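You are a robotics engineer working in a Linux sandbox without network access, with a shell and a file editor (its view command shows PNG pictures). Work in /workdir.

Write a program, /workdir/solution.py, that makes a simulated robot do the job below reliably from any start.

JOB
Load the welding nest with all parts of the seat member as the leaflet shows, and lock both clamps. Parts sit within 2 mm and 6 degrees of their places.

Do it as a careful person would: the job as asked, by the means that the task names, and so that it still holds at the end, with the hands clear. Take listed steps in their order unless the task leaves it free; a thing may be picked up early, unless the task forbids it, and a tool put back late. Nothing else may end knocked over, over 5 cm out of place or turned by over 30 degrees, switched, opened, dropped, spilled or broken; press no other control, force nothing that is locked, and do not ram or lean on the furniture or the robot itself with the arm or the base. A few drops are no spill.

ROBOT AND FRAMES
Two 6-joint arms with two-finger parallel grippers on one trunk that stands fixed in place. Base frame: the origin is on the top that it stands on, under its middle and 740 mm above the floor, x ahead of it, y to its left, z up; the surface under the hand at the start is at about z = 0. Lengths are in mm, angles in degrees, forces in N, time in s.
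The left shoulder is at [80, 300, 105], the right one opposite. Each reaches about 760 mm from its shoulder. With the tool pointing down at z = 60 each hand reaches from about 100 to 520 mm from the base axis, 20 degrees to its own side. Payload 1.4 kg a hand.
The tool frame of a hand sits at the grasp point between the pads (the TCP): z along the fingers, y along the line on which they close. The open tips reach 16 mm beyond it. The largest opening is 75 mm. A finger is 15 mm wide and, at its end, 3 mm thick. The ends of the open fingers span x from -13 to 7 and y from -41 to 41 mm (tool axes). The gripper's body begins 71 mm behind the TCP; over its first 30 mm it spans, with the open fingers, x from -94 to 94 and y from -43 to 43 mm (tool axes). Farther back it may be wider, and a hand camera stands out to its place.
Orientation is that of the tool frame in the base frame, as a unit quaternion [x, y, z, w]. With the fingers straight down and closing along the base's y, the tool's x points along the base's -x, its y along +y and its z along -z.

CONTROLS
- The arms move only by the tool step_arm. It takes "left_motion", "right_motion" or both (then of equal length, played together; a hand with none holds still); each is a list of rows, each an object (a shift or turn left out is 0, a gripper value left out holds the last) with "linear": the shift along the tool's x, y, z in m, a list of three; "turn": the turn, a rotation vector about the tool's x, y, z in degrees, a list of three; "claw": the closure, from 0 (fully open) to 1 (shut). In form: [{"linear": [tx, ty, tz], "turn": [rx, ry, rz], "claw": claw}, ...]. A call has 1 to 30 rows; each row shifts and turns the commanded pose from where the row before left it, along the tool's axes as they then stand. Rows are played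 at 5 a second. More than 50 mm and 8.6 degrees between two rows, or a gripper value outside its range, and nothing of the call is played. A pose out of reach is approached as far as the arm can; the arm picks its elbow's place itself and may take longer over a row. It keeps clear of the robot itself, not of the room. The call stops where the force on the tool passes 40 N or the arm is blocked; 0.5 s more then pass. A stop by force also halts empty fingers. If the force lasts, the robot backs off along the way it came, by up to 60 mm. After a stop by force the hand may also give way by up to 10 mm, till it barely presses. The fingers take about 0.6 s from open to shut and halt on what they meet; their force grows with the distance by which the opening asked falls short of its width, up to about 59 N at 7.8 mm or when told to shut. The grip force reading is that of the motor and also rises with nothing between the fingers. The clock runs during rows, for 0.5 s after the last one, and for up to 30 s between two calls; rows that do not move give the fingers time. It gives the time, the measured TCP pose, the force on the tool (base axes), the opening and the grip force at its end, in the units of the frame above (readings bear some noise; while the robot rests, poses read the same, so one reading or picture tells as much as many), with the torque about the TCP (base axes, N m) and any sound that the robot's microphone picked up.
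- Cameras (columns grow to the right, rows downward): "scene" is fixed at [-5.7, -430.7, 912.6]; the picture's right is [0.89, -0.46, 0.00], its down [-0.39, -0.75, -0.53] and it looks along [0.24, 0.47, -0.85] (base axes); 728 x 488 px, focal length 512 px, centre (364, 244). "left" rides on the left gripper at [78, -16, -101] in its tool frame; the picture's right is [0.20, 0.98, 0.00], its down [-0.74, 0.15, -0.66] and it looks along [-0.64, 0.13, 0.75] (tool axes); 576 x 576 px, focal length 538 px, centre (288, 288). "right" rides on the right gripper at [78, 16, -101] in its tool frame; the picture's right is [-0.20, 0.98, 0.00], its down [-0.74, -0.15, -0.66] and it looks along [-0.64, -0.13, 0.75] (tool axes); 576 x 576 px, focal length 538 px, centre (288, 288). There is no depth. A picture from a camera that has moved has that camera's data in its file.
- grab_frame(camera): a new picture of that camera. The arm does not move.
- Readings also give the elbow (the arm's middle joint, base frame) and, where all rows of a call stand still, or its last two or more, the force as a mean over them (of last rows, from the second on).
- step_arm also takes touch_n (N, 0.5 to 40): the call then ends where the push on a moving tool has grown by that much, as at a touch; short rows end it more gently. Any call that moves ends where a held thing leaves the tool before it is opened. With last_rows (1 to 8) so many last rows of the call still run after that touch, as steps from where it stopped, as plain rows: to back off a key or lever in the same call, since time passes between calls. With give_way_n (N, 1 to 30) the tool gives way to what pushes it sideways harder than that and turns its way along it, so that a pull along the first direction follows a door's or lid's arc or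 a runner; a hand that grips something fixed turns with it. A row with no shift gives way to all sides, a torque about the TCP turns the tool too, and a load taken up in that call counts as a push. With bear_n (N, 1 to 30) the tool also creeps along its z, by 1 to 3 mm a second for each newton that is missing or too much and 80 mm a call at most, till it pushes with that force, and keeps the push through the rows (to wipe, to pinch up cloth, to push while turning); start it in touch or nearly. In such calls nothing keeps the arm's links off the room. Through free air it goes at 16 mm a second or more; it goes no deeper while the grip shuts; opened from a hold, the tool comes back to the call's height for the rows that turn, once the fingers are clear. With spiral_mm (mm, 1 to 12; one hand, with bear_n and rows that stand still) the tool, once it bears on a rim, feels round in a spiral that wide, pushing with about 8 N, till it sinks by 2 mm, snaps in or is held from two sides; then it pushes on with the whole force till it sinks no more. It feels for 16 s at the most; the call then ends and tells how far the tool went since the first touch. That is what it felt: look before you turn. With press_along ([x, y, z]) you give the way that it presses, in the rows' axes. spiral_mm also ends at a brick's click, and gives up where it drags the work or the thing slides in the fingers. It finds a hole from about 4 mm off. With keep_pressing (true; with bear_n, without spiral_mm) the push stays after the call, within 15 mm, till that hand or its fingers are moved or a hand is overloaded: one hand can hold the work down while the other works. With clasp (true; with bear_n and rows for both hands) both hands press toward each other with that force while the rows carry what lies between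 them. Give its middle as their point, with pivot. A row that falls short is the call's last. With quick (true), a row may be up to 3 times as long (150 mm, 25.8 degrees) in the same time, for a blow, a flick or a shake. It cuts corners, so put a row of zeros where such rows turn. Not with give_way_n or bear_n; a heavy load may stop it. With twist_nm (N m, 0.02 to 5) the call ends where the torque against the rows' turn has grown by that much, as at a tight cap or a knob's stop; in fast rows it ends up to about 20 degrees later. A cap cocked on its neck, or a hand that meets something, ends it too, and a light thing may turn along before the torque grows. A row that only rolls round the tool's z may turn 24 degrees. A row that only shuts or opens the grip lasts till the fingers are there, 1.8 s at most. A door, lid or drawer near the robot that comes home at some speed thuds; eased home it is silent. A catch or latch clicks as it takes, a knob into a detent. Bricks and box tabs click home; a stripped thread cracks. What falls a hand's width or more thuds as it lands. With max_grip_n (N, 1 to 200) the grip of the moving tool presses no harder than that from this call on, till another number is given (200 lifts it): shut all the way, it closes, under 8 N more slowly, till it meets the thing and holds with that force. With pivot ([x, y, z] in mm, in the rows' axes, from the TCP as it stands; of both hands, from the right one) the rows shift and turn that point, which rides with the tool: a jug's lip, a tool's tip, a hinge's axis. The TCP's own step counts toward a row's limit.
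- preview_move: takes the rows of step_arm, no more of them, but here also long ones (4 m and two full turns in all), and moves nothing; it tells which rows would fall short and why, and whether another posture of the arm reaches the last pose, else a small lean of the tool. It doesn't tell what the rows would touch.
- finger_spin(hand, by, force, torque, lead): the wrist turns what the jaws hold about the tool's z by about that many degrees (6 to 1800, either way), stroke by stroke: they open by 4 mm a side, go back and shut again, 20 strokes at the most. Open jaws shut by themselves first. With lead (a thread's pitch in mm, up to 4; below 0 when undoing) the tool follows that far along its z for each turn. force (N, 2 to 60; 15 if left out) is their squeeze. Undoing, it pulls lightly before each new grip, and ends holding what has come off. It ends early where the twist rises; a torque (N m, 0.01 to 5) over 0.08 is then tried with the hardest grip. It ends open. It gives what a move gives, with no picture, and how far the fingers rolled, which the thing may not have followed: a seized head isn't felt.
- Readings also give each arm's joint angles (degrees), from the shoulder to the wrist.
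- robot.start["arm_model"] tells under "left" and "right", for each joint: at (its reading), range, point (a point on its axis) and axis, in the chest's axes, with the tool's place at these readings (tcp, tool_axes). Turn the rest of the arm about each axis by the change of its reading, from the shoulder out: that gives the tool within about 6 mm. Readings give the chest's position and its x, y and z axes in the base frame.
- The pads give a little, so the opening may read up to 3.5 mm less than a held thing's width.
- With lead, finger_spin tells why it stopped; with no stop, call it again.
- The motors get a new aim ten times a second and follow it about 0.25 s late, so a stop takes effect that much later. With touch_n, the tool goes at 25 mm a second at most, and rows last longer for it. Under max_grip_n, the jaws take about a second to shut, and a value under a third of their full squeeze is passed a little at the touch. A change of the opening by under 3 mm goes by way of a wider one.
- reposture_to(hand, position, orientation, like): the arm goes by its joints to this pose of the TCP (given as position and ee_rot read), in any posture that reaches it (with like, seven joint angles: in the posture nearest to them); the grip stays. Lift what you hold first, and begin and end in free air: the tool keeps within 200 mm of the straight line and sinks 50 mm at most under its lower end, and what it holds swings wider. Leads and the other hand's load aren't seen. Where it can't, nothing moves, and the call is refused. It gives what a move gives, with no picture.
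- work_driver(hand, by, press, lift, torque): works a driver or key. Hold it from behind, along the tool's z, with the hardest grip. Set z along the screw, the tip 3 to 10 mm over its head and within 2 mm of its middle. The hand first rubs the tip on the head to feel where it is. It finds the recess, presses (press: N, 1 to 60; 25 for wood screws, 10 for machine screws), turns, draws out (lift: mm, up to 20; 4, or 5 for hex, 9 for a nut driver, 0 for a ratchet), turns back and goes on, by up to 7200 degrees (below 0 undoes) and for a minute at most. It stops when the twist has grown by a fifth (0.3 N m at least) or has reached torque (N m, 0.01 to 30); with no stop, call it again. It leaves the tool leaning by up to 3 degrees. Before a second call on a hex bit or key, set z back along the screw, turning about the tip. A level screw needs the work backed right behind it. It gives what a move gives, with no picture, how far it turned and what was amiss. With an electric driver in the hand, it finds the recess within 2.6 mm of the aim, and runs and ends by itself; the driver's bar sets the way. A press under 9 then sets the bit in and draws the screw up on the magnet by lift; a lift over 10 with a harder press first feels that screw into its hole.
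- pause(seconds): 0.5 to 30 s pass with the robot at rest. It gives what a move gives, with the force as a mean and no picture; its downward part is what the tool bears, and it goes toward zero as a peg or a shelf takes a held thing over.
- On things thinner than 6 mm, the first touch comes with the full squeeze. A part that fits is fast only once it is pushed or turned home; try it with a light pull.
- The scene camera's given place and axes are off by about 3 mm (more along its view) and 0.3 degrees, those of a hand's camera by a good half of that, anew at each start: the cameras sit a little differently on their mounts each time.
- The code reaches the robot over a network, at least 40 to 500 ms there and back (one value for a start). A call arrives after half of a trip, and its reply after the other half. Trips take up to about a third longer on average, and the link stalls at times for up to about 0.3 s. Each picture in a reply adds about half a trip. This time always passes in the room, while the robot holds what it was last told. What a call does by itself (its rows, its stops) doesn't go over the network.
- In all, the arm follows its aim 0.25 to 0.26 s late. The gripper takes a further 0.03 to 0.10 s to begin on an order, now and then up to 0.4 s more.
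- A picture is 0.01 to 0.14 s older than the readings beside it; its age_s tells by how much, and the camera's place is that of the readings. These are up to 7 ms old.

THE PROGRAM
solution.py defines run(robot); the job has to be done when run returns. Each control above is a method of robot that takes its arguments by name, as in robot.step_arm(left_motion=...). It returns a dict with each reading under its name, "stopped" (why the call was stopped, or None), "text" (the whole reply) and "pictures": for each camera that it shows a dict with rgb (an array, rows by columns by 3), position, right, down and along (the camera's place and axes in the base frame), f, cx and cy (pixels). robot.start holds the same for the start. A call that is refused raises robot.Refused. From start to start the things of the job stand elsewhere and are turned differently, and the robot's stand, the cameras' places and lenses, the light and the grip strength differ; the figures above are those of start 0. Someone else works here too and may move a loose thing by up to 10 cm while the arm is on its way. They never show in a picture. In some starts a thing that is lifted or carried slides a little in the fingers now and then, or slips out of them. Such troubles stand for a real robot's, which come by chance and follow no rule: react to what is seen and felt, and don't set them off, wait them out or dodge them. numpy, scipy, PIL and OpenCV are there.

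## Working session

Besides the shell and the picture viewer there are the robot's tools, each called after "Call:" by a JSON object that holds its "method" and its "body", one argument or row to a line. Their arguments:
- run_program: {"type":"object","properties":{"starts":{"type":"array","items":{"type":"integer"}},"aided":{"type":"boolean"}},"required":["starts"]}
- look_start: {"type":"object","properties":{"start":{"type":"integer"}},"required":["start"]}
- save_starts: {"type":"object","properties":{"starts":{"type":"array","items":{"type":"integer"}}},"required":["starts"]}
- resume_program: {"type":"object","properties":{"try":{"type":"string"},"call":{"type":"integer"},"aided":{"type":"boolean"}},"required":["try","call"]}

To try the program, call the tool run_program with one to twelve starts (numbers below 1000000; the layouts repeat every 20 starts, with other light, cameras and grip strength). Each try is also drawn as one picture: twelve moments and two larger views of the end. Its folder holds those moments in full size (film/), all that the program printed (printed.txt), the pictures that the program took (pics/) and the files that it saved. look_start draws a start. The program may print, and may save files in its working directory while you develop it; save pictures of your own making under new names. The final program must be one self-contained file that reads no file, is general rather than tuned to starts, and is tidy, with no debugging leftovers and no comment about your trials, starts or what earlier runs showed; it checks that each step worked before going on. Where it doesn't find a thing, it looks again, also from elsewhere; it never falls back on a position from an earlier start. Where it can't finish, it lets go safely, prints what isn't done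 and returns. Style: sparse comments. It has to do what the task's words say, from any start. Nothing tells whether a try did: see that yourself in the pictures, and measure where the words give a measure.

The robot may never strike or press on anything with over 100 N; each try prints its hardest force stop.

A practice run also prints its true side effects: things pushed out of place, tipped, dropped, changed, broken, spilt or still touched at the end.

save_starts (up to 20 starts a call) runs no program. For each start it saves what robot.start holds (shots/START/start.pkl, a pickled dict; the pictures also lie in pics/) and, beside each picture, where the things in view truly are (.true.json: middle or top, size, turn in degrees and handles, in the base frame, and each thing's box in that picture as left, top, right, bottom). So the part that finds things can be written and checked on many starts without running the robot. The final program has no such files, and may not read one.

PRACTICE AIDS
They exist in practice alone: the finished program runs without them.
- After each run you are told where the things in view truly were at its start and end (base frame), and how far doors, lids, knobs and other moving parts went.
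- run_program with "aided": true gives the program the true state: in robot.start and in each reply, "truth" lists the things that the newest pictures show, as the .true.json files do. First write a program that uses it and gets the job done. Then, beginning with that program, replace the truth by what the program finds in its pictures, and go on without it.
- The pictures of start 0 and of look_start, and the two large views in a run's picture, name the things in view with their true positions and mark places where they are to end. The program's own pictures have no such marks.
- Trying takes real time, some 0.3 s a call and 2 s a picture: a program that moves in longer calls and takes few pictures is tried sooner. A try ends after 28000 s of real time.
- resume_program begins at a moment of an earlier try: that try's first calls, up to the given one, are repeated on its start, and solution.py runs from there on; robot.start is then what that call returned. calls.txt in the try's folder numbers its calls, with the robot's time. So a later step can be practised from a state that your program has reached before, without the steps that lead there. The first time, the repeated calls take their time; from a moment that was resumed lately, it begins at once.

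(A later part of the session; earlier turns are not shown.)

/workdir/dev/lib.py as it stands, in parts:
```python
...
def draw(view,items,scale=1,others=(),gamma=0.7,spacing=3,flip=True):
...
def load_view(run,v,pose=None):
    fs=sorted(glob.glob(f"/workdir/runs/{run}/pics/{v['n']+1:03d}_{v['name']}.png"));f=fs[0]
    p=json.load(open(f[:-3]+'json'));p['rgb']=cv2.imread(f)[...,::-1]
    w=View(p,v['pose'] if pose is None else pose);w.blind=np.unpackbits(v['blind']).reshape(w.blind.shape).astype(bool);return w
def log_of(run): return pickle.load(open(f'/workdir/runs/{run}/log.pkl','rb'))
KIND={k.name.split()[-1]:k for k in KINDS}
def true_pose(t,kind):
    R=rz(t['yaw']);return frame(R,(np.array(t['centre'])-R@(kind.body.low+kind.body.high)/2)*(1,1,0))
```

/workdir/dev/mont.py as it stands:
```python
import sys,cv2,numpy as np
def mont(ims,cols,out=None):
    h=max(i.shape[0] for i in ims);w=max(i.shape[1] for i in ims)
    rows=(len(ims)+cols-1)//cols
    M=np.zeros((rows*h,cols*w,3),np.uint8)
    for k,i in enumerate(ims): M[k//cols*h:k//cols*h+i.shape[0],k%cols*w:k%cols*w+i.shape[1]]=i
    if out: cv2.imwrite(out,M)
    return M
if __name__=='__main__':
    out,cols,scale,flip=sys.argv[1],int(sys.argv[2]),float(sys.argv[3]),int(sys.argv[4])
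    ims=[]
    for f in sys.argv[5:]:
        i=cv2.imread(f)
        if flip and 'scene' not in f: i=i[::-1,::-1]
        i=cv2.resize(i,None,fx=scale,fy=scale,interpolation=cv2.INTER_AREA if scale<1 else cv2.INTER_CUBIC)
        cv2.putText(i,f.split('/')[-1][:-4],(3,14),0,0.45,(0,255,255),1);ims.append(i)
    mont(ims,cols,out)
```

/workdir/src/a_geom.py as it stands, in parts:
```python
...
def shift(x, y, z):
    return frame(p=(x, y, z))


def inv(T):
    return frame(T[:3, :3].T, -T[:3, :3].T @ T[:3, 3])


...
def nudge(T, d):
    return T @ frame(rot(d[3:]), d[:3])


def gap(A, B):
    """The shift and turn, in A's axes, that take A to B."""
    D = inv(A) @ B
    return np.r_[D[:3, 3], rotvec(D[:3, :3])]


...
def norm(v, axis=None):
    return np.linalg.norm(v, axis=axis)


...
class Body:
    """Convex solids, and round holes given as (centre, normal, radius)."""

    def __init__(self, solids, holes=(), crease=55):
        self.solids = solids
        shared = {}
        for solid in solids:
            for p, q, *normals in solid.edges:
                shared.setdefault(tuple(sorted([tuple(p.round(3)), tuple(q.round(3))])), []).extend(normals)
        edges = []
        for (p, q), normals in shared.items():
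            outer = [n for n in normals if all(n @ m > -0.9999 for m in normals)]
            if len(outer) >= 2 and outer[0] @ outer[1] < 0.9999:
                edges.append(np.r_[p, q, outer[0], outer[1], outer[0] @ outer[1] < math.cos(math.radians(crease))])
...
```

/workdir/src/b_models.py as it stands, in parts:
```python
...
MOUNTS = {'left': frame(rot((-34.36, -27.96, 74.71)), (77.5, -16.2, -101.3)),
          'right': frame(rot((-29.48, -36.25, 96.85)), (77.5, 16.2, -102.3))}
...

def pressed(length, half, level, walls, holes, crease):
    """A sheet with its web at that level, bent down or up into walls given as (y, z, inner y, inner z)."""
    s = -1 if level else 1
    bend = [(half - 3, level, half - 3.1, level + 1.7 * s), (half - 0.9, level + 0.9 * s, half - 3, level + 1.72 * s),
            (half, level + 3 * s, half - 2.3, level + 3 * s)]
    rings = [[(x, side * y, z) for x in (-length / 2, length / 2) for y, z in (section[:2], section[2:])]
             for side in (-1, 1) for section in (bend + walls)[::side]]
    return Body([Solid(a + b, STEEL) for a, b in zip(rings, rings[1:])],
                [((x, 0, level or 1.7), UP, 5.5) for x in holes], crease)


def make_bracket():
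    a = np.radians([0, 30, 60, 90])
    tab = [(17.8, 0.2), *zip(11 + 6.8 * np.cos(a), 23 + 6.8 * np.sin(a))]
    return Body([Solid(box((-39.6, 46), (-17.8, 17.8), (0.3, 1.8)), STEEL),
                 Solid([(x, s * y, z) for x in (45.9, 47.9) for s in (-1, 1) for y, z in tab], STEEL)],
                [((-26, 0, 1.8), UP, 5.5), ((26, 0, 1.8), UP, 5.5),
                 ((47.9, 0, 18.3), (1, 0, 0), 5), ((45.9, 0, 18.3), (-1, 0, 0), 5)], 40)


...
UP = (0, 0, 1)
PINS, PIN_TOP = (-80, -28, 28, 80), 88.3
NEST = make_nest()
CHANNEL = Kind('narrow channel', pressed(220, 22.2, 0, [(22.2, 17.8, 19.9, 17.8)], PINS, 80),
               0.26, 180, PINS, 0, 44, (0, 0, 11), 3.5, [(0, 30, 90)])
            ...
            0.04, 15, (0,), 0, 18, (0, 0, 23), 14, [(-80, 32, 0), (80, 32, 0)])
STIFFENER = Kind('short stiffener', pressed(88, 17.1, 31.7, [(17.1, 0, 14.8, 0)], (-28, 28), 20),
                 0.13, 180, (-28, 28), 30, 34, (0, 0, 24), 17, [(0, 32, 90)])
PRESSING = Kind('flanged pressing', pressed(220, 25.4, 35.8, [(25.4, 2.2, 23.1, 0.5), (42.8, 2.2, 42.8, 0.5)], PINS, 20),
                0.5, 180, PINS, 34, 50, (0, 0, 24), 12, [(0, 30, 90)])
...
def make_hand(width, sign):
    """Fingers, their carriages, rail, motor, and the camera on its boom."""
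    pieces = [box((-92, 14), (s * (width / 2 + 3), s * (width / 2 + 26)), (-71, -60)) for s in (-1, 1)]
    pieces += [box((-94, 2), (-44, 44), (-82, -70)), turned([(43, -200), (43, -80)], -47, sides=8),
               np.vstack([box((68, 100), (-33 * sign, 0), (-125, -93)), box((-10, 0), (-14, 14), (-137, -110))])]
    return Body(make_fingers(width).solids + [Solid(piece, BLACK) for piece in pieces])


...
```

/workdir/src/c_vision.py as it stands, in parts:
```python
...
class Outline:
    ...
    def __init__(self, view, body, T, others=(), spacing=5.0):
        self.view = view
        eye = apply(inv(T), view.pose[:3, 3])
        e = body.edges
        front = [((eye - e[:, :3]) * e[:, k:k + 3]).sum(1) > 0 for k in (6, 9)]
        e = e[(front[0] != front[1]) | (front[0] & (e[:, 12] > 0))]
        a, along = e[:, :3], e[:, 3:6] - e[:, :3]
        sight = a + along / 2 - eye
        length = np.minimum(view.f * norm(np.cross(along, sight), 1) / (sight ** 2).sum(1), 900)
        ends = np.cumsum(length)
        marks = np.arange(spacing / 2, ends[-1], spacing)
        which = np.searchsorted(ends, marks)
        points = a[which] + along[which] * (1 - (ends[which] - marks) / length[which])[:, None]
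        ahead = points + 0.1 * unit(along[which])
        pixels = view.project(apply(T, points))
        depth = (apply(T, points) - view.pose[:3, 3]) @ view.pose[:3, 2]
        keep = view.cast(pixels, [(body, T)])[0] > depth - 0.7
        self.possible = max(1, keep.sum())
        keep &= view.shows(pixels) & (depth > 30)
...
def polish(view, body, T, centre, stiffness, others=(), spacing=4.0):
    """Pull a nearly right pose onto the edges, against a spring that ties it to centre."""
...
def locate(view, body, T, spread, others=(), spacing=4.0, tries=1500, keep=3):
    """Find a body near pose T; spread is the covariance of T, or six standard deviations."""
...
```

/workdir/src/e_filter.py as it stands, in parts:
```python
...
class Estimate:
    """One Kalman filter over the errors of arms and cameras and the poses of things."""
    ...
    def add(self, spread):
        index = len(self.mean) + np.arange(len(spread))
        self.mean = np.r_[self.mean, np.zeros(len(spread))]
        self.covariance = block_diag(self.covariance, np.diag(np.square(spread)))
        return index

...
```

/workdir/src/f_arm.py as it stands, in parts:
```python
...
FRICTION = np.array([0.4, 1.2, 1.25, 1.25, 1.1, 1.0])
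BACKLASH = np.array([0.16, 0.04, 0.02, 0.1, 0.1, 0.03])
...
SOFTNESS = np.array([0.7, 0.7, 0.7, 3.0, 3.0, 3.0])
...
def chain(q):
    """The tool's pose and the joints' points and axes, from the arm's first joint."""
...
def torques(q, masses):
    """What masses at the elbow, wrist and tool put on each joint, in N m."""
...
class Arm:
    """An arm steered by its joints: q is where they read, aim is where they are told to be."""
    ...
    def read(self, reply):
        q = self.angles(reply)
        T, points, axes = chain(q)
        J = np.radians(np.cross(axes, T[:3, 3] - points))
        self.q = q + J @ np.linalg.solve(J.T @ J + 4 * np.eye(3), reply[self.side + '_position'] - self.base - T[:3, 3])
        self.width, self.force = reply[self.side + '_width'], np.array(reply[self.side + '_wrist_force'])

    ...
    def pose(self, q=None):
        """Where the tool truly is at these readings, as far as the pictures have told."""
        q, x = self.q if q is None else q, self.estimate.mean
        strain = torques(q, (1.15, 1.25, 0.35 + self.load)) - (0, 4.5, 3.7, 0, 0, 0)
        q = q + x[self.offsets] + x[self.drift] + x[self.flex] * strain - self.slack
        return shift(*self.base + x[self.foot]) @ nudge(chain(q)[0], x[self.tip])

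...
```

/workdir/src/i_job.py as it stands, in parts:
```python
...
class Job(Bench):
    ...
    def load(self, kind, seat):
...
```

```bash
cd /workdir; ls runs/010_start9/pics/*.png | wc -l;  ls runs/010_start9/ov | wc -l; ls runs/010_start9/pics/ | grep png | tr '\n' ' ' | cut -c1-900; du -sh runs; df -h /workdir | tail -1
```

```text
89
83
000_left.png 000_right.png 000_scene.png 001_left.png 003_right.png 008_scene.png 011_scene.png 014_left.png 018_left.png 020_left.png 025_left.png 029_left.png 033_left.png 058_left.png 063_left.png 066_left.png 068_left.png 073_left.png 076_left.png 078_left.png 099_left.png 103_left.png 108_left.png 112_left.png 124_left.png 126_left.png 128_left.png 149_left.png 152_left.png 159_left.png 163_left.png 170_left.png 173_left.png 175_left.png 196_left.png 199_left.png 203_left.png 206_left.png 210_left.png 214_left.png 219_left.png 232_left.png 235_left.png 239_left.png 242_left.png 245_left.png 247_left.png 251_left.png 263_left.png 270_right.png 274_right.png 276_right.png 281_right.png 285_right.png 295_left.png 298_left.png 300_left.png 305_left.png 307_left.png 310_left.png 324_left.png 328_left.png 333_left.png 337_left.png 347_left.png 350_left.png 353_left.png 363_left.png 366_le
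829M	runs
/dev/vda        252G  2.4G   79G   3% /
```

```bash
cd /workdir; python3 - <<'E'
s=open('dev/lib.py').read()
s=s.replace('''    fs=sorted(glob.glob(f"/workdir/runs/{run}/pics/{v['n']+1:03d}_{v['name']}.png"));f=fs[0]
''','''    f=v['file']
''')
s=s.replace('''def log_of(run): return pickle.load(open(f'/workdir/runs/{run}/log.pkl','rb'))''','''def log_of(run):
    L=pickle.load(open(f'/workdir/runs/{run}/log.pkl','rb'));fs=sorted(glob.glob(f'/workdir/runs/{run}/pics/*.png'),key=lambda f:int(f.split('/')[-1].split('_')[0]))
    for v,f in zip(L['views'][::-1],fs[::-1]): v['file']=f;assert v['name'] in f
    return L''')
open('dev/lib.py','w').write(s)
E
time python3 dev/ident0.py 010_start9 012_start{0,1,2,3,4,5,10}
cat > dev/ident1.py <<'E'
from lib import *
from scipy.optimize import least_squares
D=pickle.load(open('tmp/ident.pkl','rb'))
sets=[]
for run,R in D.items():
    L=log_of(run);st=pickle.load(open(f"shots/{int(run.split('start')[1])%20}/start.pkl",'rb'))
    class Rb: start=st
    for side in('left','right'):
        r=[x for x in R if x['side']==side and x['score']>.5]
        if len(r)<9: continue
        arm=Arm(Rb,side,Estimate());sl=np.zeros(6);S=[]
        for m in [m for m in L['moves'] if m['side']==side]:
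            pth=[m['q0']]+list(m['path']);s2=sl
            for a,b in zip(pth,pth[1:]): way=b-a;s2=np.clip(s2+way,-BACKLASH,BACKLASH)
            sl=np.where(np.abs(way)>1,s2,np.clip(sl+m['q']-m['q0'],-BACKLASH,BACKLASH));S.append(sl/BACKLASH)
        for x in r: x['slack']=S[x['moves']-1];x['g']=torques(x['q'],(1.15,1.25,.35+x['load']))-(0,4.5,3.7,0,0,0);x['lead']=(x['aim']-x['q']+SOFTNESS*torques(x['q'],(0,0,x['load'])))/FRICTION
        sets.append((run,side,arm.base,r))
def fit(base,r,groups):
    names=list(groups);sig=np.concatenate([groups[k] for k in names]);ix=dict(zip(names,np.split(np.arange(len(sig)),np.cumsum([len(groups[k]) for k in names]))))
    W=[]
    for x in r:
        C=np.linalg.inv(x['info']+1e-4*np.eye(6))*2+np.diag(np.square([.3,.3,.3,.15,.15,.15] if x['name']=='nest' else [.5,.5,.5,1,1,1]));W.append(np.linalg.cholesky(np.linalg.inv(C)).T)
    def err(p,x):
        g=lambda k,n=6:(p*sig)[ix[k]] if k in ix else np.zeros(n)
        q=x['q']+g('off')+g('flex')*x['g']-g('back')*x['slack']-g('lead')*x['lead']+g('gsign')*np.tanh(x['g']/.1)*[0,0,0,1,1,1]+g('gain')*(x['q']-[0,20,10,50,0,0])/100+g('sin')*np.sin(np.radians(2*x['q']))+g('cos')*np.cos(np.radians(2*x['q']))
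        cam=shift(*base+g('foot',3))@nudge(chain(q)[0],g('tip'))@x['mount']
        return gap(inv(cam)@x['true'],x['seen'])
    s=least_squares(lambda p:np.r_[np.concatenate([w@err(p,x) for w,x in zip(W,r)]),p],np.zeros(len(sig)),max_nfev=4)
    return np.sqrt((s.fun**2).sum()/(6*len(r))),{k:(s.x*sig)[ix[k]] for k in names}
B=dict(off=[1.5]*6,foot=[3]*3,tip=[1.5]*3+[.5]*3)
V=dict(flex=[.4]*6,back=[.2]*6,lead=[.2]*6,gsign=[.3]*6,gain=[1.]*6,sin=[.5]*6,cos=[.5]*6)
if __name__=='__main__':
    for ks in(['flex'],['flex','back'],['flex','lead'],['flex','back','lead'],['flex','back','gain'],['flex','back','lead','gain','sin','cos']):
        F=[fit(b,r,{**B,**{k:V[k] for k in ks}}) for _,_,b,r in sets];print(ks,np.array([f[0] for f in F]))
        for k in F[0][1]:
            if k in ks or len(ks)==2 and 'back' in ks: a=np.array([f[1][k] for f in F]);print('    ',k,a.mean(0),a.std(0))
    print([(a,b,len(r)) for a,b,_,r in sets])
E
time python3 dev/ident1.py
```

```text
010_start9 66 nest gain [-0.   -0.    0.03  0.01  0.01  0.    0.    0.   -0.    0.01 -0.    0.02  0.01  0.01  0.13  0.01  0.03  0.02  0.01  0.    0.01  0.01  0.    0.01  0.01  0.01 -0.    0.01 -0.    0.01  0.
  0.    0.01]
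012_start0 7 nest gain [0.09 0.07 0.05 0.07]
012_start1 15 nest gain [ 0.01  0.01  0.    0.01 -0.   -0.   -0.   -0.  ]
012_start2 68 nest gain [-0.   -0.   -0.01  0.   -0.01 -0.01 -0.    0.   -0.    0.01  0.   -0.01 -0.01 -0.    0.   -0.01  0.    0.01  0.01  0.    0.02  0.01 -0.    0.   -0.    0.    0.   -0.    0.    0.01  0.01
  0.    0.01  0.01  0.  ]
012_start3 34 nest gain [ 0.    0.01  0.06 -0.    0.01  0.03  0.   -0.    0.   -0.    0.    0.03 -0.    0.01  0.    0.   -0.    0.    0.    0.02]
012_start4 28 nest gain [-0.    0.01  0.01  0.01  0.01 -0.    0.01  0.    0.   -0.01  0.01  0.    0.  ]
012_start5 27 nest gain [ 0.01  0.02 -0.02  0.   -0.   -0.    0.01  0.   -0.   -0.    0.01  0.  ]
012_start10 28 nest gain [ 0.01  0.    0.03 -0.01  0.    0.    0.01  0.01  0.    0.01  0.01  0.01  0.01]
['flex'] [2.31 1.09 1.28 1.79 2.18 3.71 1.82 2.8  3.1 ]
     flex [ 0.    0.08 -0.06  0.44  0.05  0.02] [0.   0.06 0.33 0.47 0.39 0.06]
['flex', 'back'] [1.98 0.98 0.92 1.51 1.85 3.12 1.6  2.2  2.24]
     off [-0.07 -0.48  0.66 -0.55  0.19 -0.01] [0.75 0.5  0.95 1.52 1.23 1.77]
     foot [ 0.25 -0.12 -0.61] [6.93 2.48 3.43]
     tip [-0.16  0.26 -0.84 -0.    0.23 -0.02] [0.83 0.91 1.53 0.53 0.16 0.22]
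     flex [-0.    0.09  0.03  0.55  0.12  0.  ] [0.   0.07 0.2  0.47 0.36 0.04]
     back [ 0.15  0.01  0.04 -0.07  0.06  0.03] [0.06 0.08 0.04 0.13 0.05 0.09]
['flex', 'lead'] [1.97 0.96 0.63 1.55 1.92 3.07 1.6  2.04 1.87]
     flex [-0.    0.1  -0.    0.57  0.19  0.01] [0.   0.07 0.17 0.49 0.39 0.04]
     lead [ 0.14  0.03  0.04 -0.08  0.09 -0.  ] [0.06 0.05 0.03 0.11 0.09 0.06]
['flex', 'back', 'lead'] [1.82 0.92 0.59 1.49 1.81 2.89 1.57 1.96 1.7 ]
     flex [ 0.    0.1  -0.03  0.47  0.12  0.01] [0.   0.06 0.17 0.4  0.31 0.03]
     back [ 0.08 -0.   -0.    0.21  0.05  0.06] [0.08 0.09 0.05 0.15 0.1  0.07]
     lead [ 0.07  0.05  0.02 -0.24  0.03 -0.05] [0.07 0.09 0.06 0.21 0.14 0.06]
['flex', 'back', 'gain'] [1.92 0.93 0.9  1.45 1.67 3.05 1.55 2.17 2.12]
     flex [-0.    0.07 -0.    0.26  0.02  0.01] [0.   0.08 0.13 0.59 0.41 0.02]
     back [ 0.15  0.02  0.04 -0.08  0.05  0.03] [0.06 0.07 0.05 0.13 0.05 0.09]
     gain [-0.07 -0.22 -0.35 -1.18 -0.26 -0.01] [0.49 0.73 0.9  0.65 1.15 0.21]
['flex', 'back', 'lead', 'gain', 'sin', 'cos'] [1.66 0.87 0.56 1.38 1.36 2.58 1.34 1.81 1.6 ]
     flex [-0.    0.13  0.03  0.12  0.07  0.01] [0.   0.13 0.23 0.33 0.36 0.01]
     back [ 0.08  0.03 -0.    0.17  0.06  0.06] [0.08 0.07 0.05 0.13 0.09 0.06]
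     lead [ 0.08  0.03  0.04 -0.19  0.02 -0.05] [0.08 0.07 0.06 0.19 0.14 0.05]
     gain [-0.14 -0.08 -0.07 -0.16 -0.01 -0.01] [0.44 0.7  0.65 0.44 0.33 0.35]
     sin [ 0.13 -0.07  0.05  0.33 -0.02  0.01] [0.15 0.38 0.34 0.27 0.23 0.29]
     cos [ 0.06  0.33 -0.28  0.1   0.02  0.01] [0.17 0.44 0.35 0.2  0.21 0.1 ]
[('010_start9', 'left', 55), ('010_start9', 'right', 9), ('012_start1', 'right', 9), ('012_start2', 'left', 54), ('012_start2', 'right', 13), ('012_start3', 'left', 34), ('012_start4', 'left', 28), ('012_start5', 'left', 27), ('012_start10', 'right', 28)]
real	0m47.832s
user	0m46.981s
sys	0m0.593s

real	0m29.961s
user	0m29.848s
sys	0m0.068s
```

```bash
cd /workdir; sed -i 's/    return np.sqrt((s.fun\*\*2)/    fit.res=[(err(s.x,x),norm(w@err(s.x,x))) for w,x in zip(W,r)]\n    return np.sqrt((s.fun**2)/' dev/ident1.py; cat > dev/ident2.py <<'E'
from ident1 import *
for run,side,b,r in sets:
    c,p=fit(b,r,dict(off=[2]*6,foot=[8]*3,tip=[4]*3+[1.5]*3,flex=[.4]*6,lead=[.2]*6));print(run,side,b,f'{c:.2f}',{k:v.round(1) for k,v in p.items() if k in('off','foot','tip')},'mount',gap(MOUNTS[side],r[0]['mount']))
    if run=='012_start3':
        for x,(e,n) in zip(r,fit.res): print('   ',x['n'],x['name'],f"{x['score']:.2f}",x['q'].round(),e.round(1),f'{n:.0f}')
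E
python3 dev/ident2.py
```

```text
010_start9 left [ 60. 300. 105.] 1.96 {'off': array([ 0. , -0.9,  0.9,  1.1, -0.9, -0.9]), 'foot': array([ 7.4,  2.3, -2.4]), 'tip': array([-0. , -0.5,  0.5, -0.4,  0.2, -0.5])} mount [ 0.59  0.48 -0.62  0.01 -0.16 -0.12]
010_start9 right [  60. -300.  105.] 0.83 {'off': array([ 1. ,  0.2, -0.1, -2.4, -1.3,  1.7]), 'foot': array([-8.7, -4.1,  0.8]), 'tip': array([-0.2,  1.5, -0.7,  0.6,  0.2,  0.8])} mount [-0.64  0.55 -0.06  0.05  0.16  0.14]
012_start1 right [  60. -300.  105.] 0.55 {'off': array([ 0.9,  0.1,  1. , -1.3, -0.9, -1.3]), 'foot': array([-1.4, -0.6,  5.8]), 'tip': array([-1.9, -0.8,  1. ,  0.4,  0.5, -0.6])} mount [ 0.69 -0.18  5.26  0.08  0.23  0.31]
012_start2 left [ 60. 300. 105.] 1.54 {'off': array([-0.3, -1.1,  0.6, -0.3,  0.4, -1.5]), 'foot': array([ 1. ,  1.6, -5.4]), 'tip': array([-0.5, -1.1, -1.5, -0.6,  0.2, -0.7])} mount [ 0.41 -0.03  0.98 -0.02 -0.17 -0.21]
012_start2 right [  60. -300.  105.] 1.84 {'off': array([-1.8,  1.3, -2.9,  1.1,  1.1, -1.9]), 'foot': array([-10.6,   7.8,   0.2]), 'tip': array([ 2.3,  2.7,  0.7,  0.8,  0.5, -1.4])} mount [-1.3   0.71  3.52 -0.02  0.22  0.28]
012_start3 left [ 60. 300. 105.] 3.05 {'off': array([-0.6, -0.1,  1.2, -3. ,  1.1,  0.4]), 'foot': array([-8.2, -0.3,  8. ]), 'tip': array([ 0.5,  0. ,  2.8, -0.5,  0. ,  0.2])} mount [ 1.65  1.35 -2.52  0.04 -0.15 -0.15]
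    13 channel 0.80 [ 68. -16.  37.  64.  14. -68.] [ 1.4  0.5 -1.3  1.4  0.5 -0.6] 3
    17 channel 0.85 [ 70. -12.  44.  55.  13. -67.] [ 1.5 -0.6 -0.2  0.2  0.2  0.3] 3
    22 channel 0.82 [ 71. -10.  46.  49.  13. -67.] [0.6 0.5 0.  0.2 0.3 0.5] 2
    29 nest 0.65 [  1.  -3.  13.  81. -16.  92.] [-2.2  2.   1.7  0.6  0.4  0.3] 9
    32 nest 0.64 [  2.  -2.  17.  76. -17.  90.] [ 1.  -0.6  2.  -0.  -0.   0.6] 8
    48 nest 0.60 [  2.  -2.  16.  78. -17.  91.] [-1.4 -1.3  0.7 -0.3  0.2  0.4] 7
    51 nest 0.60 [-26. -25.  40.  74.  -8.  48.] [ 1.5 -0.1 -2.7  0.  -0.9  0.2] 7
    51 tube 0.74 [-26. -25.  40.  74.  -8.  48.] [-0.8  2.1 -2.2  0.6 -0.6  0.4] 6
    54 nest 0.62 [-27. -22.  48.  62.  -7.  47.] [ 3.9 -1.5 -1.5 -0.  -1.7  0.1] 11
    54 tube 0.71 [-27. -22.  48.  62.  -7.  47.] [-0.7  0.9 -1.4 -0.6 -0.5 -1.5] 3
    58 nest 0.58 [-28. -21.  52.  56.  -7.  47.] [ 6.8 -7.4 -9.9 -2.9  2.1 -2. ] 21
    58 tube 0.61 [-28. -21.  52.  56.  -7.  47.] [-1.1  1.9 -1.1 -0.6 -0.1  0.4] 5
    64 nest 0.64 [-25. -24.  41.  70.  -8.  49.] [ 3.  -2.1 -3.  -0.4 -1.   0.2] 9
    66 nest 0.70 [-16.   3.   8.  73.  -4.  12.] [ 2.5 -0.2  0.2  0.1 -0.7 -0. ] 7
    68 nest 0.69 [-17.   3.  11.  70.  -3.  11.] [-0.2 -0.8  1.1  0.1 -0.5  0.5] 5
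    81 nest 0.70 [-17.   3.  10.  71.  -3.  11.] [-0.6  0.6 -0.1  0.1 -0.4  0.4] 4
    84 nest 0.68 [  1.  17.   1.  58.   3. -14.] [-1.   1.7 -0.7  0.3 -0.3 -0.1] 6
    84 tube 0.73 [  1.  17.   1.  58.   3. -14.] [ 1.6 -1.3 -0.5 -0.3 -0.1 -1. ] 4
    87 nest 0.54 [  1.  21.   4.  51.   2. -13.] [-1.2 -0.4  0.8  0.1  0.1  0.3] 5
    87 tube 0.67 [  1.  21.   4.  51.   2. -13.] [ 2.   0.1  0.4 -0.2 -0.2  0. ] 3
    89 nest 0.65 [  1.  24.   6.  47.   2. -13.] [-2.2 -0.4  1.6  0.2  0.4  0.1] 9
    89 tube 0.72 [  1.  24.   6.  47.   2. -13.] [ 2.   0.5  0.4  0.   0.6 -0.7] 4
    94 nest 0.64 [  1.  19.   0.  58.   2. -15.] [-0.3 -1.  -1.7  0.  -0.6  0.4] 7
    96 nest 0.67 [ 17.  -4.  14.  69.   5. -28.] [-1.6  0.8 -0.2  0.   0.2  0.1] 6
    101 nest 0.66 [ 18.  -4.  18.  66.   5. -28.] [ 0.2 -0.4  1.2 -0.2  0.   0.2] 3
    122 nest 0.66 [ 18.  -4.  15.  66.   5. -28.] [ 1.4 -0.3  0.5 -0.2 -0.1  0.2] 5
    125 stiffener 0.74 [ 28.  42. -31.  78. -25. -92.] [ 1.3  5.5  1.9  6.5 -0.1 -0.3] 11
    129 stiffener 0.73 [ 26.  45. -26.  71. -26. -93.] [ 0.9  4.8  1.6  4.9 -0.7 -0.4] 9
    134 stiffener 0.68 [ 25.  46. -23.  67. -25. -94.] [-0.2  0.6  0.8  3.2 -0.8 -0.2] 3
    142 nest 0.58 [ 23.   6.  11.  85. -23. -67.] [-0.5 -1.4  2.8 -0.3  0.5 -0. ] 9
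    145 nest 0.54 [ 26.  10.  19.  76. -27. -63.] [-0.4  1.3  0.1  0.3  0.8 -0. ] 6
    155 nest 0.64 [ 26.   8.  13.  83. -27. -63.] [-0.7  0.2  0.7 -0.2  0.5  0.1] 4
    158 pressing 0.71 [ 36.  40. -34.  76.  10. -56.] [-3.5  3.2 -7.1 -1.5  0.8 -0.2] 14
    162 pressing 0.71 [ 36.  44. -32.  71.  12. -56.] [-1.2  1.3 -1.3 -1.1 -0.   0.2] 4
012_start4 left [ 60. 300. 105.] 1.57 {'off': array([-0.9, -1. ,  0.9,  1. ,  2.6,  0.3]), 'foot': array([ 7.9, -2.4, -6.6]), 'tip': array([-0.2,  0.2, -3.1, -0.1,  0.3,  0.1])} mount [ 0.39 -0.73 -0.67  0.11 -0.15 -0.18]
012_start5 left [ 60. 300. 105.] 2.01 {'off': array([-0.1, -1. ,  1.4,  1.6,  0.4,  1.1]), 'foot': array([11.7, -1.4, -0.1]), 'tip': array([-0.9,  0.8,  2.2, -0.5,  0.2,  0.5])} mount [-0.14  2.39 -1.84 -0.02 -0.17 -0.15]
012_start10 right [  60. -300.  105.] 1.85 {'off': array([ 0.5, -0.5,  0.7, -1.7, -0.7,  1.8]), 'foot': array([-3.1, -1.7, -3.9]), 'tip': array([ 0.6, -0.4, -4.3,  0.3,  0.4,  1. ])} mount [-0.53 -1.1  -3.19  0.08  0.22  0.27]
```

```bash
cd /workdir; cat > dev/focal.py <<'E'
from lib import *
for run in sys.argv[1:]:
    L=log_of(run)
    for side in('left','right'):
        S=[];i=side=='right'
        for v in L['views']:
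            for o in v['obs']:
                if v['name']==side and o['name'] in('channel','pressing') and len(S)<10:
                    w=load_view(run,v,o['cam']);f0=w.f;k=KIND[o['name']];row=[];m=gap(MOUNTS[side],inv(v['tool'][i])@v['pose'])
                    for s in(.96,.98,.99,1,1.01,1.02,1.04):
                        w.f=f0*s;X=inv(w.pose)@o['fit'];X[2,3]*=s;T=w.pose@X
                        for _ in range(2): f=polish(w,k.body,T,T,np.diag(1/np.array([9,9,9,3,3,3.])**2));T=f.pose
                        row.append(f.score)
                    S.append(row)
        if S: print(run,side,len(S),(1000*np.mean(S,0)).round(),m[:3])
E
python3 dev/focal.py 010_start9 012_start{0,1,2,3,4,5,10}
```

```text
010_start9 left 10 [747. 764. 769. 771. 769. 765. 748.] [ 0.59  0.48 -0.62]
012_start0 left 8 [748. 764. 765. 764. 761. 756. 747.] [ 0.17 -0.64  1.68]
012_start1 left 7 [816. 833. 840. 840. 838. 833. 819.] [ 1.16 -1.44 -0.14]
012_start2 left 10 [779. 799. 804. 807. 806. 802. 790.] [ 0.41 -0.03  0.98]
012_start3 left 10 [750. 763. 770. 767. 766. 761. 745.] [ 1.65  1.35 -2.52]
012_start4 left 10 [740. 758. 761. 762. 761. 755. 742.] [ 0.39 -0.73 -0.67]
012_start5 left 10 [759. 771. 772. 772. 772. 770. 759.] [-0.14  2.39 -1.84]
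012_start10 right 10 [755. 773. 777. 777. 776. 772. 759.] [-0.53 -1.1  -3.19]
```

```bash
cd /workdir; python3 - <<'E'
s=open('src/c_vision.py').read()
s=s.replace('''        ends = np.cumsum(length)
''','''        length *= np.minimum(1, body.long_edge / norm(along, 1)) ** 0.7
        ends = np.cumsum(length)
''')
open('src/c_vision.py','w').write(s)
s=open('src/a_geom.py').read()
s=s.replace('''    """Convex solids, and round holes given as (centre, normal, radius)."""

    def __init__(self, solids, holes=(), crease=55):
        self.solids = solids
''','''    """Convex solids, and round holes given as (centre, normal, radius). Long edges count less in a fit."""

    def __init__(self, solids, holes=(), crease=55, long_edge=500):
        self.solids, self.long_edge = solids, long_edge
''')
open('src/a_geom.py','w').write(s)
E
cat > dev/score1.py <<'E'
from lib import *
cases=[]
for run in ['010_start9']+[f'012_start{n}' for n in(0,2,3,4,5,10)]:
    for v in log_of(run)['views']:
        for o in v['obs']:
            if o['name'] in('channel','pressing','stiffener') and (o['held'] or o['fit'][2,3]<20): cases.append((run,v,o))
cases=cases[::2]
def variants(name):
    if name=='channel': return {80:CHANNEL.body}
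    if name=='pressing': return {c:pressed(220, 25.4, 35.8, [(25.4, 2.2, 23.1, 0.5), (42.8, 2.2, 42.8, 0.5)], PINS, c) for c in(20,30,80)}
    return {c:pressed(88, 17.1, 31.7, [(17.1, 0, 14.8, 0)], (-28, 28), c) for c in (20,30,80)}
K=np.diag(1/np.array([3,1,3,1,3,1.])**2)
for name in('channel','pressing','stiffener'):
    C=[(load_view(r,v,o['cam']),o['fit']) for r,v,o in cases if o['name']==name]
    for c,b in variants(name).items():
        for le in(500,20,8):
            b.long_edge=le;S=[]
            for w,T in C: S.append([polish(w,b,X,X,K).score for X in(T,T@shift(14,0,0),T@shift(-28,0,0),T@shift(54,0,0))])
            S=np.array(S);print(name,len(C),c,le,'true',S[:,0].min().round(2),S[:,0].mean().round(2),'false max',S[:,1:].max(0),'min margin',(S[:,:1]-S[:,1:]).min(0))
E
time python3 dev/score1.py
```

```text
channel 23 80 500 true 0.64 0.82 false max [0.77 0.74 0.84] min margin [0.11 0.09 0.05]
channel 23 80 20 true 0.68 0.82 false max [0.54 0.49 0.71] min margin [0.32 0.32 0.17]
channel 23 80 8 true 0.67 0.82 false max [0.43 0.39 0.72] min margin [0.35 0.39 0.15]
pressing 14 20 500 true 0.47 0.63 false max [0.69 0.65 0.72] min margin [0.03 0.04 0.02]
pressing 14 20 20 true 0.49 0.61 false max [0.51 0.43 0.56] min margin [0.1  0.14 0.07]
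pressing 14 20 8 true 0.51 0.64 false max [0.44 0.37 0.58] min margin [0.21 0.25 0.07]
pressing 14 30 500 true 0.51 0.65 false max [0.65 0.6  0.67] min margin [0.05 0.08 0.05]
pressing 14 30 20 true 0.52 0.67 false max [0.46 0.4  0.56] min margin [0.19 0.26 0.13]
pressing 14 30 8 true 0.54 0.7 false max [0.39 0.32 0.56] min margin [0.35 0.37 0.13]
pressing 14 80 500 true 0.54 0.68 false max [0.63 0.57 0.67] min margin [0.1  0.05 0.09]
pressing 14 80 20 true 0.52 0.71 false max [0.39 0.36 0.52] min margin [0.31 0.27 0.17]
pressing 14 80 8 true 0.56 0.74 false max [0.33 0.29 0.58] min margin [0.37 0.41 0.14]
stiffener 20 20 500 true 0.52 0.67 false max [0.66 0.56 0.66] min margin [0.1  0.08 0.  ]
stiffener 20 20 20 true 0.52 0.68 false max [0.56 0.45 0.61] min margin [0.21 0.19 0.03]
stiffener 20 20 8 true 0.55 0.68 false max [0.49 0.39 0.63] min margin [0.28 0.21 0.03]
stiffener 20 30 500 true 0.52 0.7 false max [0.63 0.62 0.65] min margin [0.13 0.15 0.09]
stiffener 20 30 20 true 0.54 0.71 false max [0.49 0.46 0.6 ] min margin [0.29 0.28 0.08]
stiffener 20 30 8 true 0.55 0.7 false max [0.4  0.38 0.63] min margin [0.31 0.31 0.05]
stiffener 20 80 500 true 0.55 0.71 false max [0.47 0.56 0.57] min margin [0.28 0.19 0.09]
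stiffener 20 80 20 true 0.54 0.71 false max [0.35 0.35 0.58] min margin [0.29 0.35 0.1 ]
stiffener 20 80 8 true 0.55 0.71 false max [0.32 0.27 0.67] min margin [0.32 0.35 0.04]
real	0m18.059s
user	0m17.640s
sys	0m0.412s
```

```bash
cd /workdir; python3 - <<'E'
s=open('src/b_models.py').read()
s=s.replace("def pressed(length, half, level, walls, holes, crease):","def pressed(length, half, level, walls, holes):").replace("for x in holes], crease)","for x in holes], 80, 10)")
s=s.replace("PINS, 80),","PINS),").replace("(-28, 28), 20),","(-28, 28)),").replace("PINS, 20),","PINS),").replace("(-1, 0, 0), 5)], 40)","(-1, 0, 0), 5)], 40, 30)")
s=s.replace("(s * (width / 2 + 3), s * (width / 2 + 26)), (-71, -60))","(s * (width / 2 + 3), s * (width / 2 + 30)), (-71, -59))")
open('src/b_models.py','w').write(s)
E
cat > dev/score2.py <<'E'
from lib import *
K=np.diag(1/np.array([3,3,3,2,3,2.])**2);ims=[]
logs={run:log_of(run) for run in ['010_start9']+[f'012_start{n}' for n in(0,2,3,4,5,10)]}
for name in sys.argv[1:]:
    R=[]
    for run,L in logs.items():
        for v in L['views']:
            for o in v['obs']:
                if o['name']==name and (o['held'] or o['fit'][2,3]<20):
                    w=load_view(run,v,o['cam']);f=polish(w,KIND[name].body,o['fit'],o['fit'],K,spacing=2.5);w.cache={};R.append((f.score,run,v['n'],w,f))
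    R.sort(key=lambda r:r[0]);print(name,[round(r[0],2) for r in R]);seen=set()
    for sc,run,n,w,f in R:
        if run not in seen and len(seen)<3: seen.add(run);print(run,n,sc);ims.append(draw(w,[(KIND[name].body,f.pose)],1.5,spacing=2,gamma=.9)[130:864,150:750])
mont(ims,3,'tmp/m.jpg')
E
python3 dev/score2.py pressing stiffener
```

```text
pressing [0.57, 0.58, 0.61, 0.62, 0.66, 0.67, 0.7, 0.71, 0.71, 0.73, 0.73, 0.74, 0.74, 0.74, 0.74, 0.75, 0.75, 0.76, 0.77, 0.78, 0.78, 0.78, 0.78, 0.79, 0.79, 0.8, 0.81, 0.81]
012_start5 169 0.5686489583355504
010_start9 185 0.5799594232684402
012_start4 203 0.6662060196354411
stiffener [0.54, 0.55, 0.57, 0.57, 0.58, 0.62, 0.62, 0.62, 0.63, 0.63, 0.63, 0.63, 0.64, 0.67, 0.68, 0.68, 0.68, 0.69, 0.69, 0.7, 0.7, 0.72, 0.72, 0.73, 0.73, 0.74, 0.74, 0.74, 0.75, 0.77, 0.77, 0.77, 0.77, 0.79, 0.84, 0.85, 0.88, 0.88, 0.88, 0.89, 0.9]
012_start4 167 0.5376058702739959
012_start2 151 0.5453071760515922
012_start3 140 0.5718518370748039
```

View /workdir/tmp/m.jpg

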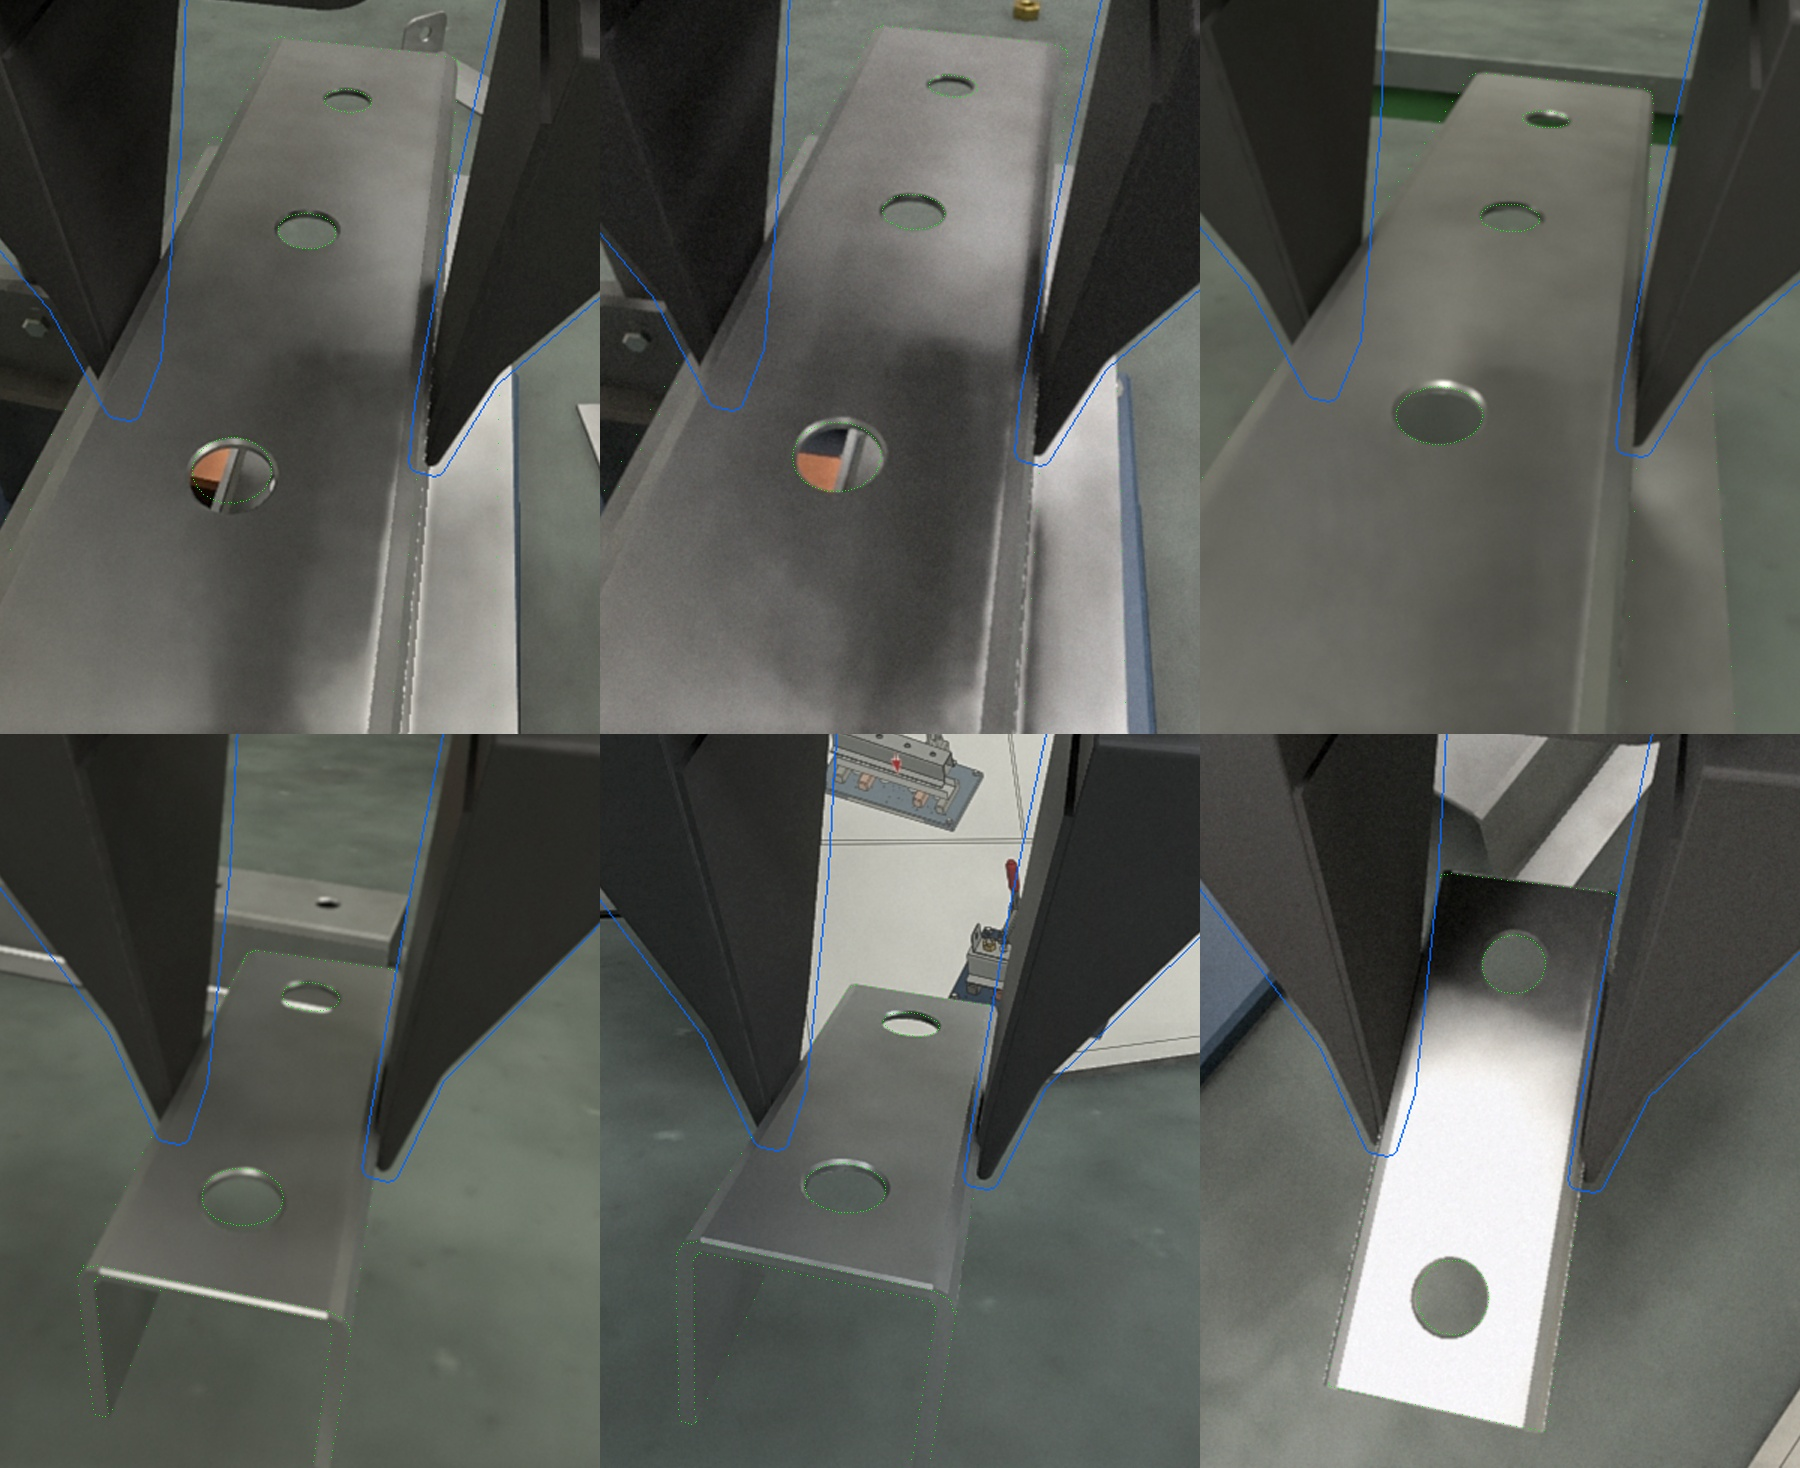

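```bash
cd /workdir; cat > dev/score3.py <<'E'
from lib import *
import lib
K=np.diag(1/np.array([3,3,3,2,3,2.])**2)
logs={run:log_of(run) for run in ['010_start9']+[f'012_start{n}' for n in(0,2,3,4,5,10)]}
def mk(name,r=5.5,dz=0,dl=0,dh=0,dw=0,df=0):
    L,half,level,walls,holes={'channel':(220,22.2+dh,0,[(22.2+dh,17.8+dw,19.9+dh+df,17.8+dw)],PINS),'stiffener':(88,17.1+dh,31.7,[(17.1+dh,dw,14.8+dh+df,dw)],(-28,28)),'pressing':(220,25.4+dh,35.8,[(25.4+dh,2.2+dw,23.1+dh,.5+dw),(42.8+df,2.2+dw,42.8+df,.5+dw)],PINS)}[name]
    b=pressed(L+dl,half,level,walls,holes);return Body(b.solids,[((x,0,(level or 1.7)+dz),UP,r) for x in holes],80,10)
for name in sys.argv[1:]:
    R=[]
    for run,L in logs.items():
        for v in L['views']:
            for o in v['obs']:
                if o['name']==name and (o['held'] or o['fit'][2,3]<20): R.append((run,v,o))
    C=[]
    for run,v,o in R[::2]:
        w=load_view(run,v,o['cam']);f=locate(w,KIND[name].body,o['fit'],[2,1,2,1,2,1]);C.append((w,f.pose));[w.cache.pop(k,0) for k in(2.5,5.)]
    sc=lambda b:round(1000*np.mean([polish(w,b,T,T,K,spacing=3).score for w,T in C]))
    print(name,sc(mk(name)))
    for k,vals in dict(r=(5.3,5.65,5.8,6),dz=(-.6,-.3,.3),dl=(-1,-.5,.5),dh=(-.3,.3),dw=(-.5,.5),df=(-.4,.4)).items(): print('  ',k,[(v,sc(mk(name,**{k:v}))) for v in vals])
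E
time python3 dev/score3.py pressing stiffener channel
```

```text
pressing 740
   r [(5.3, 719), (5.65, 733), (5.8, 700), (6, 692)]
   dz [(-0.6, 704), (-0.3, 735), (0.3, 743)]
   dl [(-1, 738), (-0.5, 740), (0.5, 737)]
   dh [(-0.3, 758), (0.3, 729)]
   dw [(-0.5, 738), (0.5, 732)]
   df [(-0.4, 733), (0.4, 737)]
stiffener 718
   r [(5.3, 694), (5.65, 724), (5.8, 717), (6, 720)]
   dz [(-0.6, 710), (-0.3, 725), (0.3, 703)]
   dl [(-1, 714), (-0.5, 721), (0.5, 715)]
   dh [(-0.3, 717), (0.3, 719)]
   dw [(-0.5, 719), (0.5, 720)]
   df [(-0.4, 708), (0.4, 719)]
channel 816
   r [(5.3, 789), (5.65, 819), (5.8, 810), (6, 783)]
   dz [(-0.6, 796), (-0.3, 816), (0.3, 809)]
   dl [(-1, 812), (-0.5, 815), (0.5, 815)]
   dh [(-0.3, 810), (0.3, 807)]
   dw [(-0.5, 813), (0.5, 811)]
   df [(-0.4, 777), (0.4, 806)]
real	0m18.011s
user	0m17.220s
sys	0m0.788s
```

Call:
{"method": "save_starts", "body": {
  "starts": [20,21,22,23,24,25,26,27,28,29,30,31,32,33,34,35,36,37,38,39]
}}

```text
shots/20: start.pkl, pics/000_scene.true.json, pics/000_right.true.json, pics/000_left.true.json
shots/21: start.pkl, pics/000_scene.true.json, pics/000_right.true.json, pics/000_left.true.json
shots/22: start.pkl, pics/000_scene.true.json, pics/000_right.true.json, pics/000_left.true.json
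shots/23: start.pkl, pics/000_scene.true.json, pics/000_right.true.json, pics/000_left.true.json
shots/24: start.pkl, pics/000_scene.true.json, pics/000_right.true.json, pics/000_left.true.json
shots/25: start.pkl, pics/000_scene.true.json, pics/000_right.true.json, pics/000_left.true.json
shots/26: start.pkl, pics/000_scene.true.json, pics/000_right.true.json, pics/000_left.true.json
shots/27: start.pkl, pics/000_scene.true.json, pics/000_right.true.json, pics/000_left.true.json
shots/28: start.pkl, pics/000_scene.true.json, pics/000_right.true.json, pics/000_left.true.json
shots/29: start.pkl, pics/000_scene.true.json, pics/000_right.true.json, pics/000_left.true.json
shots/30: start.pkl, pics/000_scene.true.json, pics/000_right.true.json, pics/000_left.true.json
shots/31: start.pkl, pics/000_scene.true.json, pics/000_right.true.json, pics/000_left.true.json
shots/32: start.pkl, pics/000_scene.true.json, pics/000_right.true.json, pics/000_left.true.json
shots/33: start.pkl, pics/000_scene.true.json, pics/000_right.true.json, pics/000_left.true.json
shots/34: start.pkl, pics/000_scene.true.json, pics/000_right.true.json, pics/000_left.true.json
shots/35: start.pkl, pics/000_scene.true.json, pics/000_right.true.json, pics/000_left.true.json
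shots/36: start.pkl, pics/000_scene.true.json, pics/000_right.true.json, pics/000_left.true.json
shots/37: start.pkl, pics/000_scene.true.json, pics/000_right.true.json, pics/000_left.true.json
shots/38: start.pkl, pics/000_scene.true.json, pics/000_right.true.json, pics/000_left.true.json
shots/39: start.pkl, pics/000_scene.true.json, pics/000_right.true.json, pics/000_left.true.json
```

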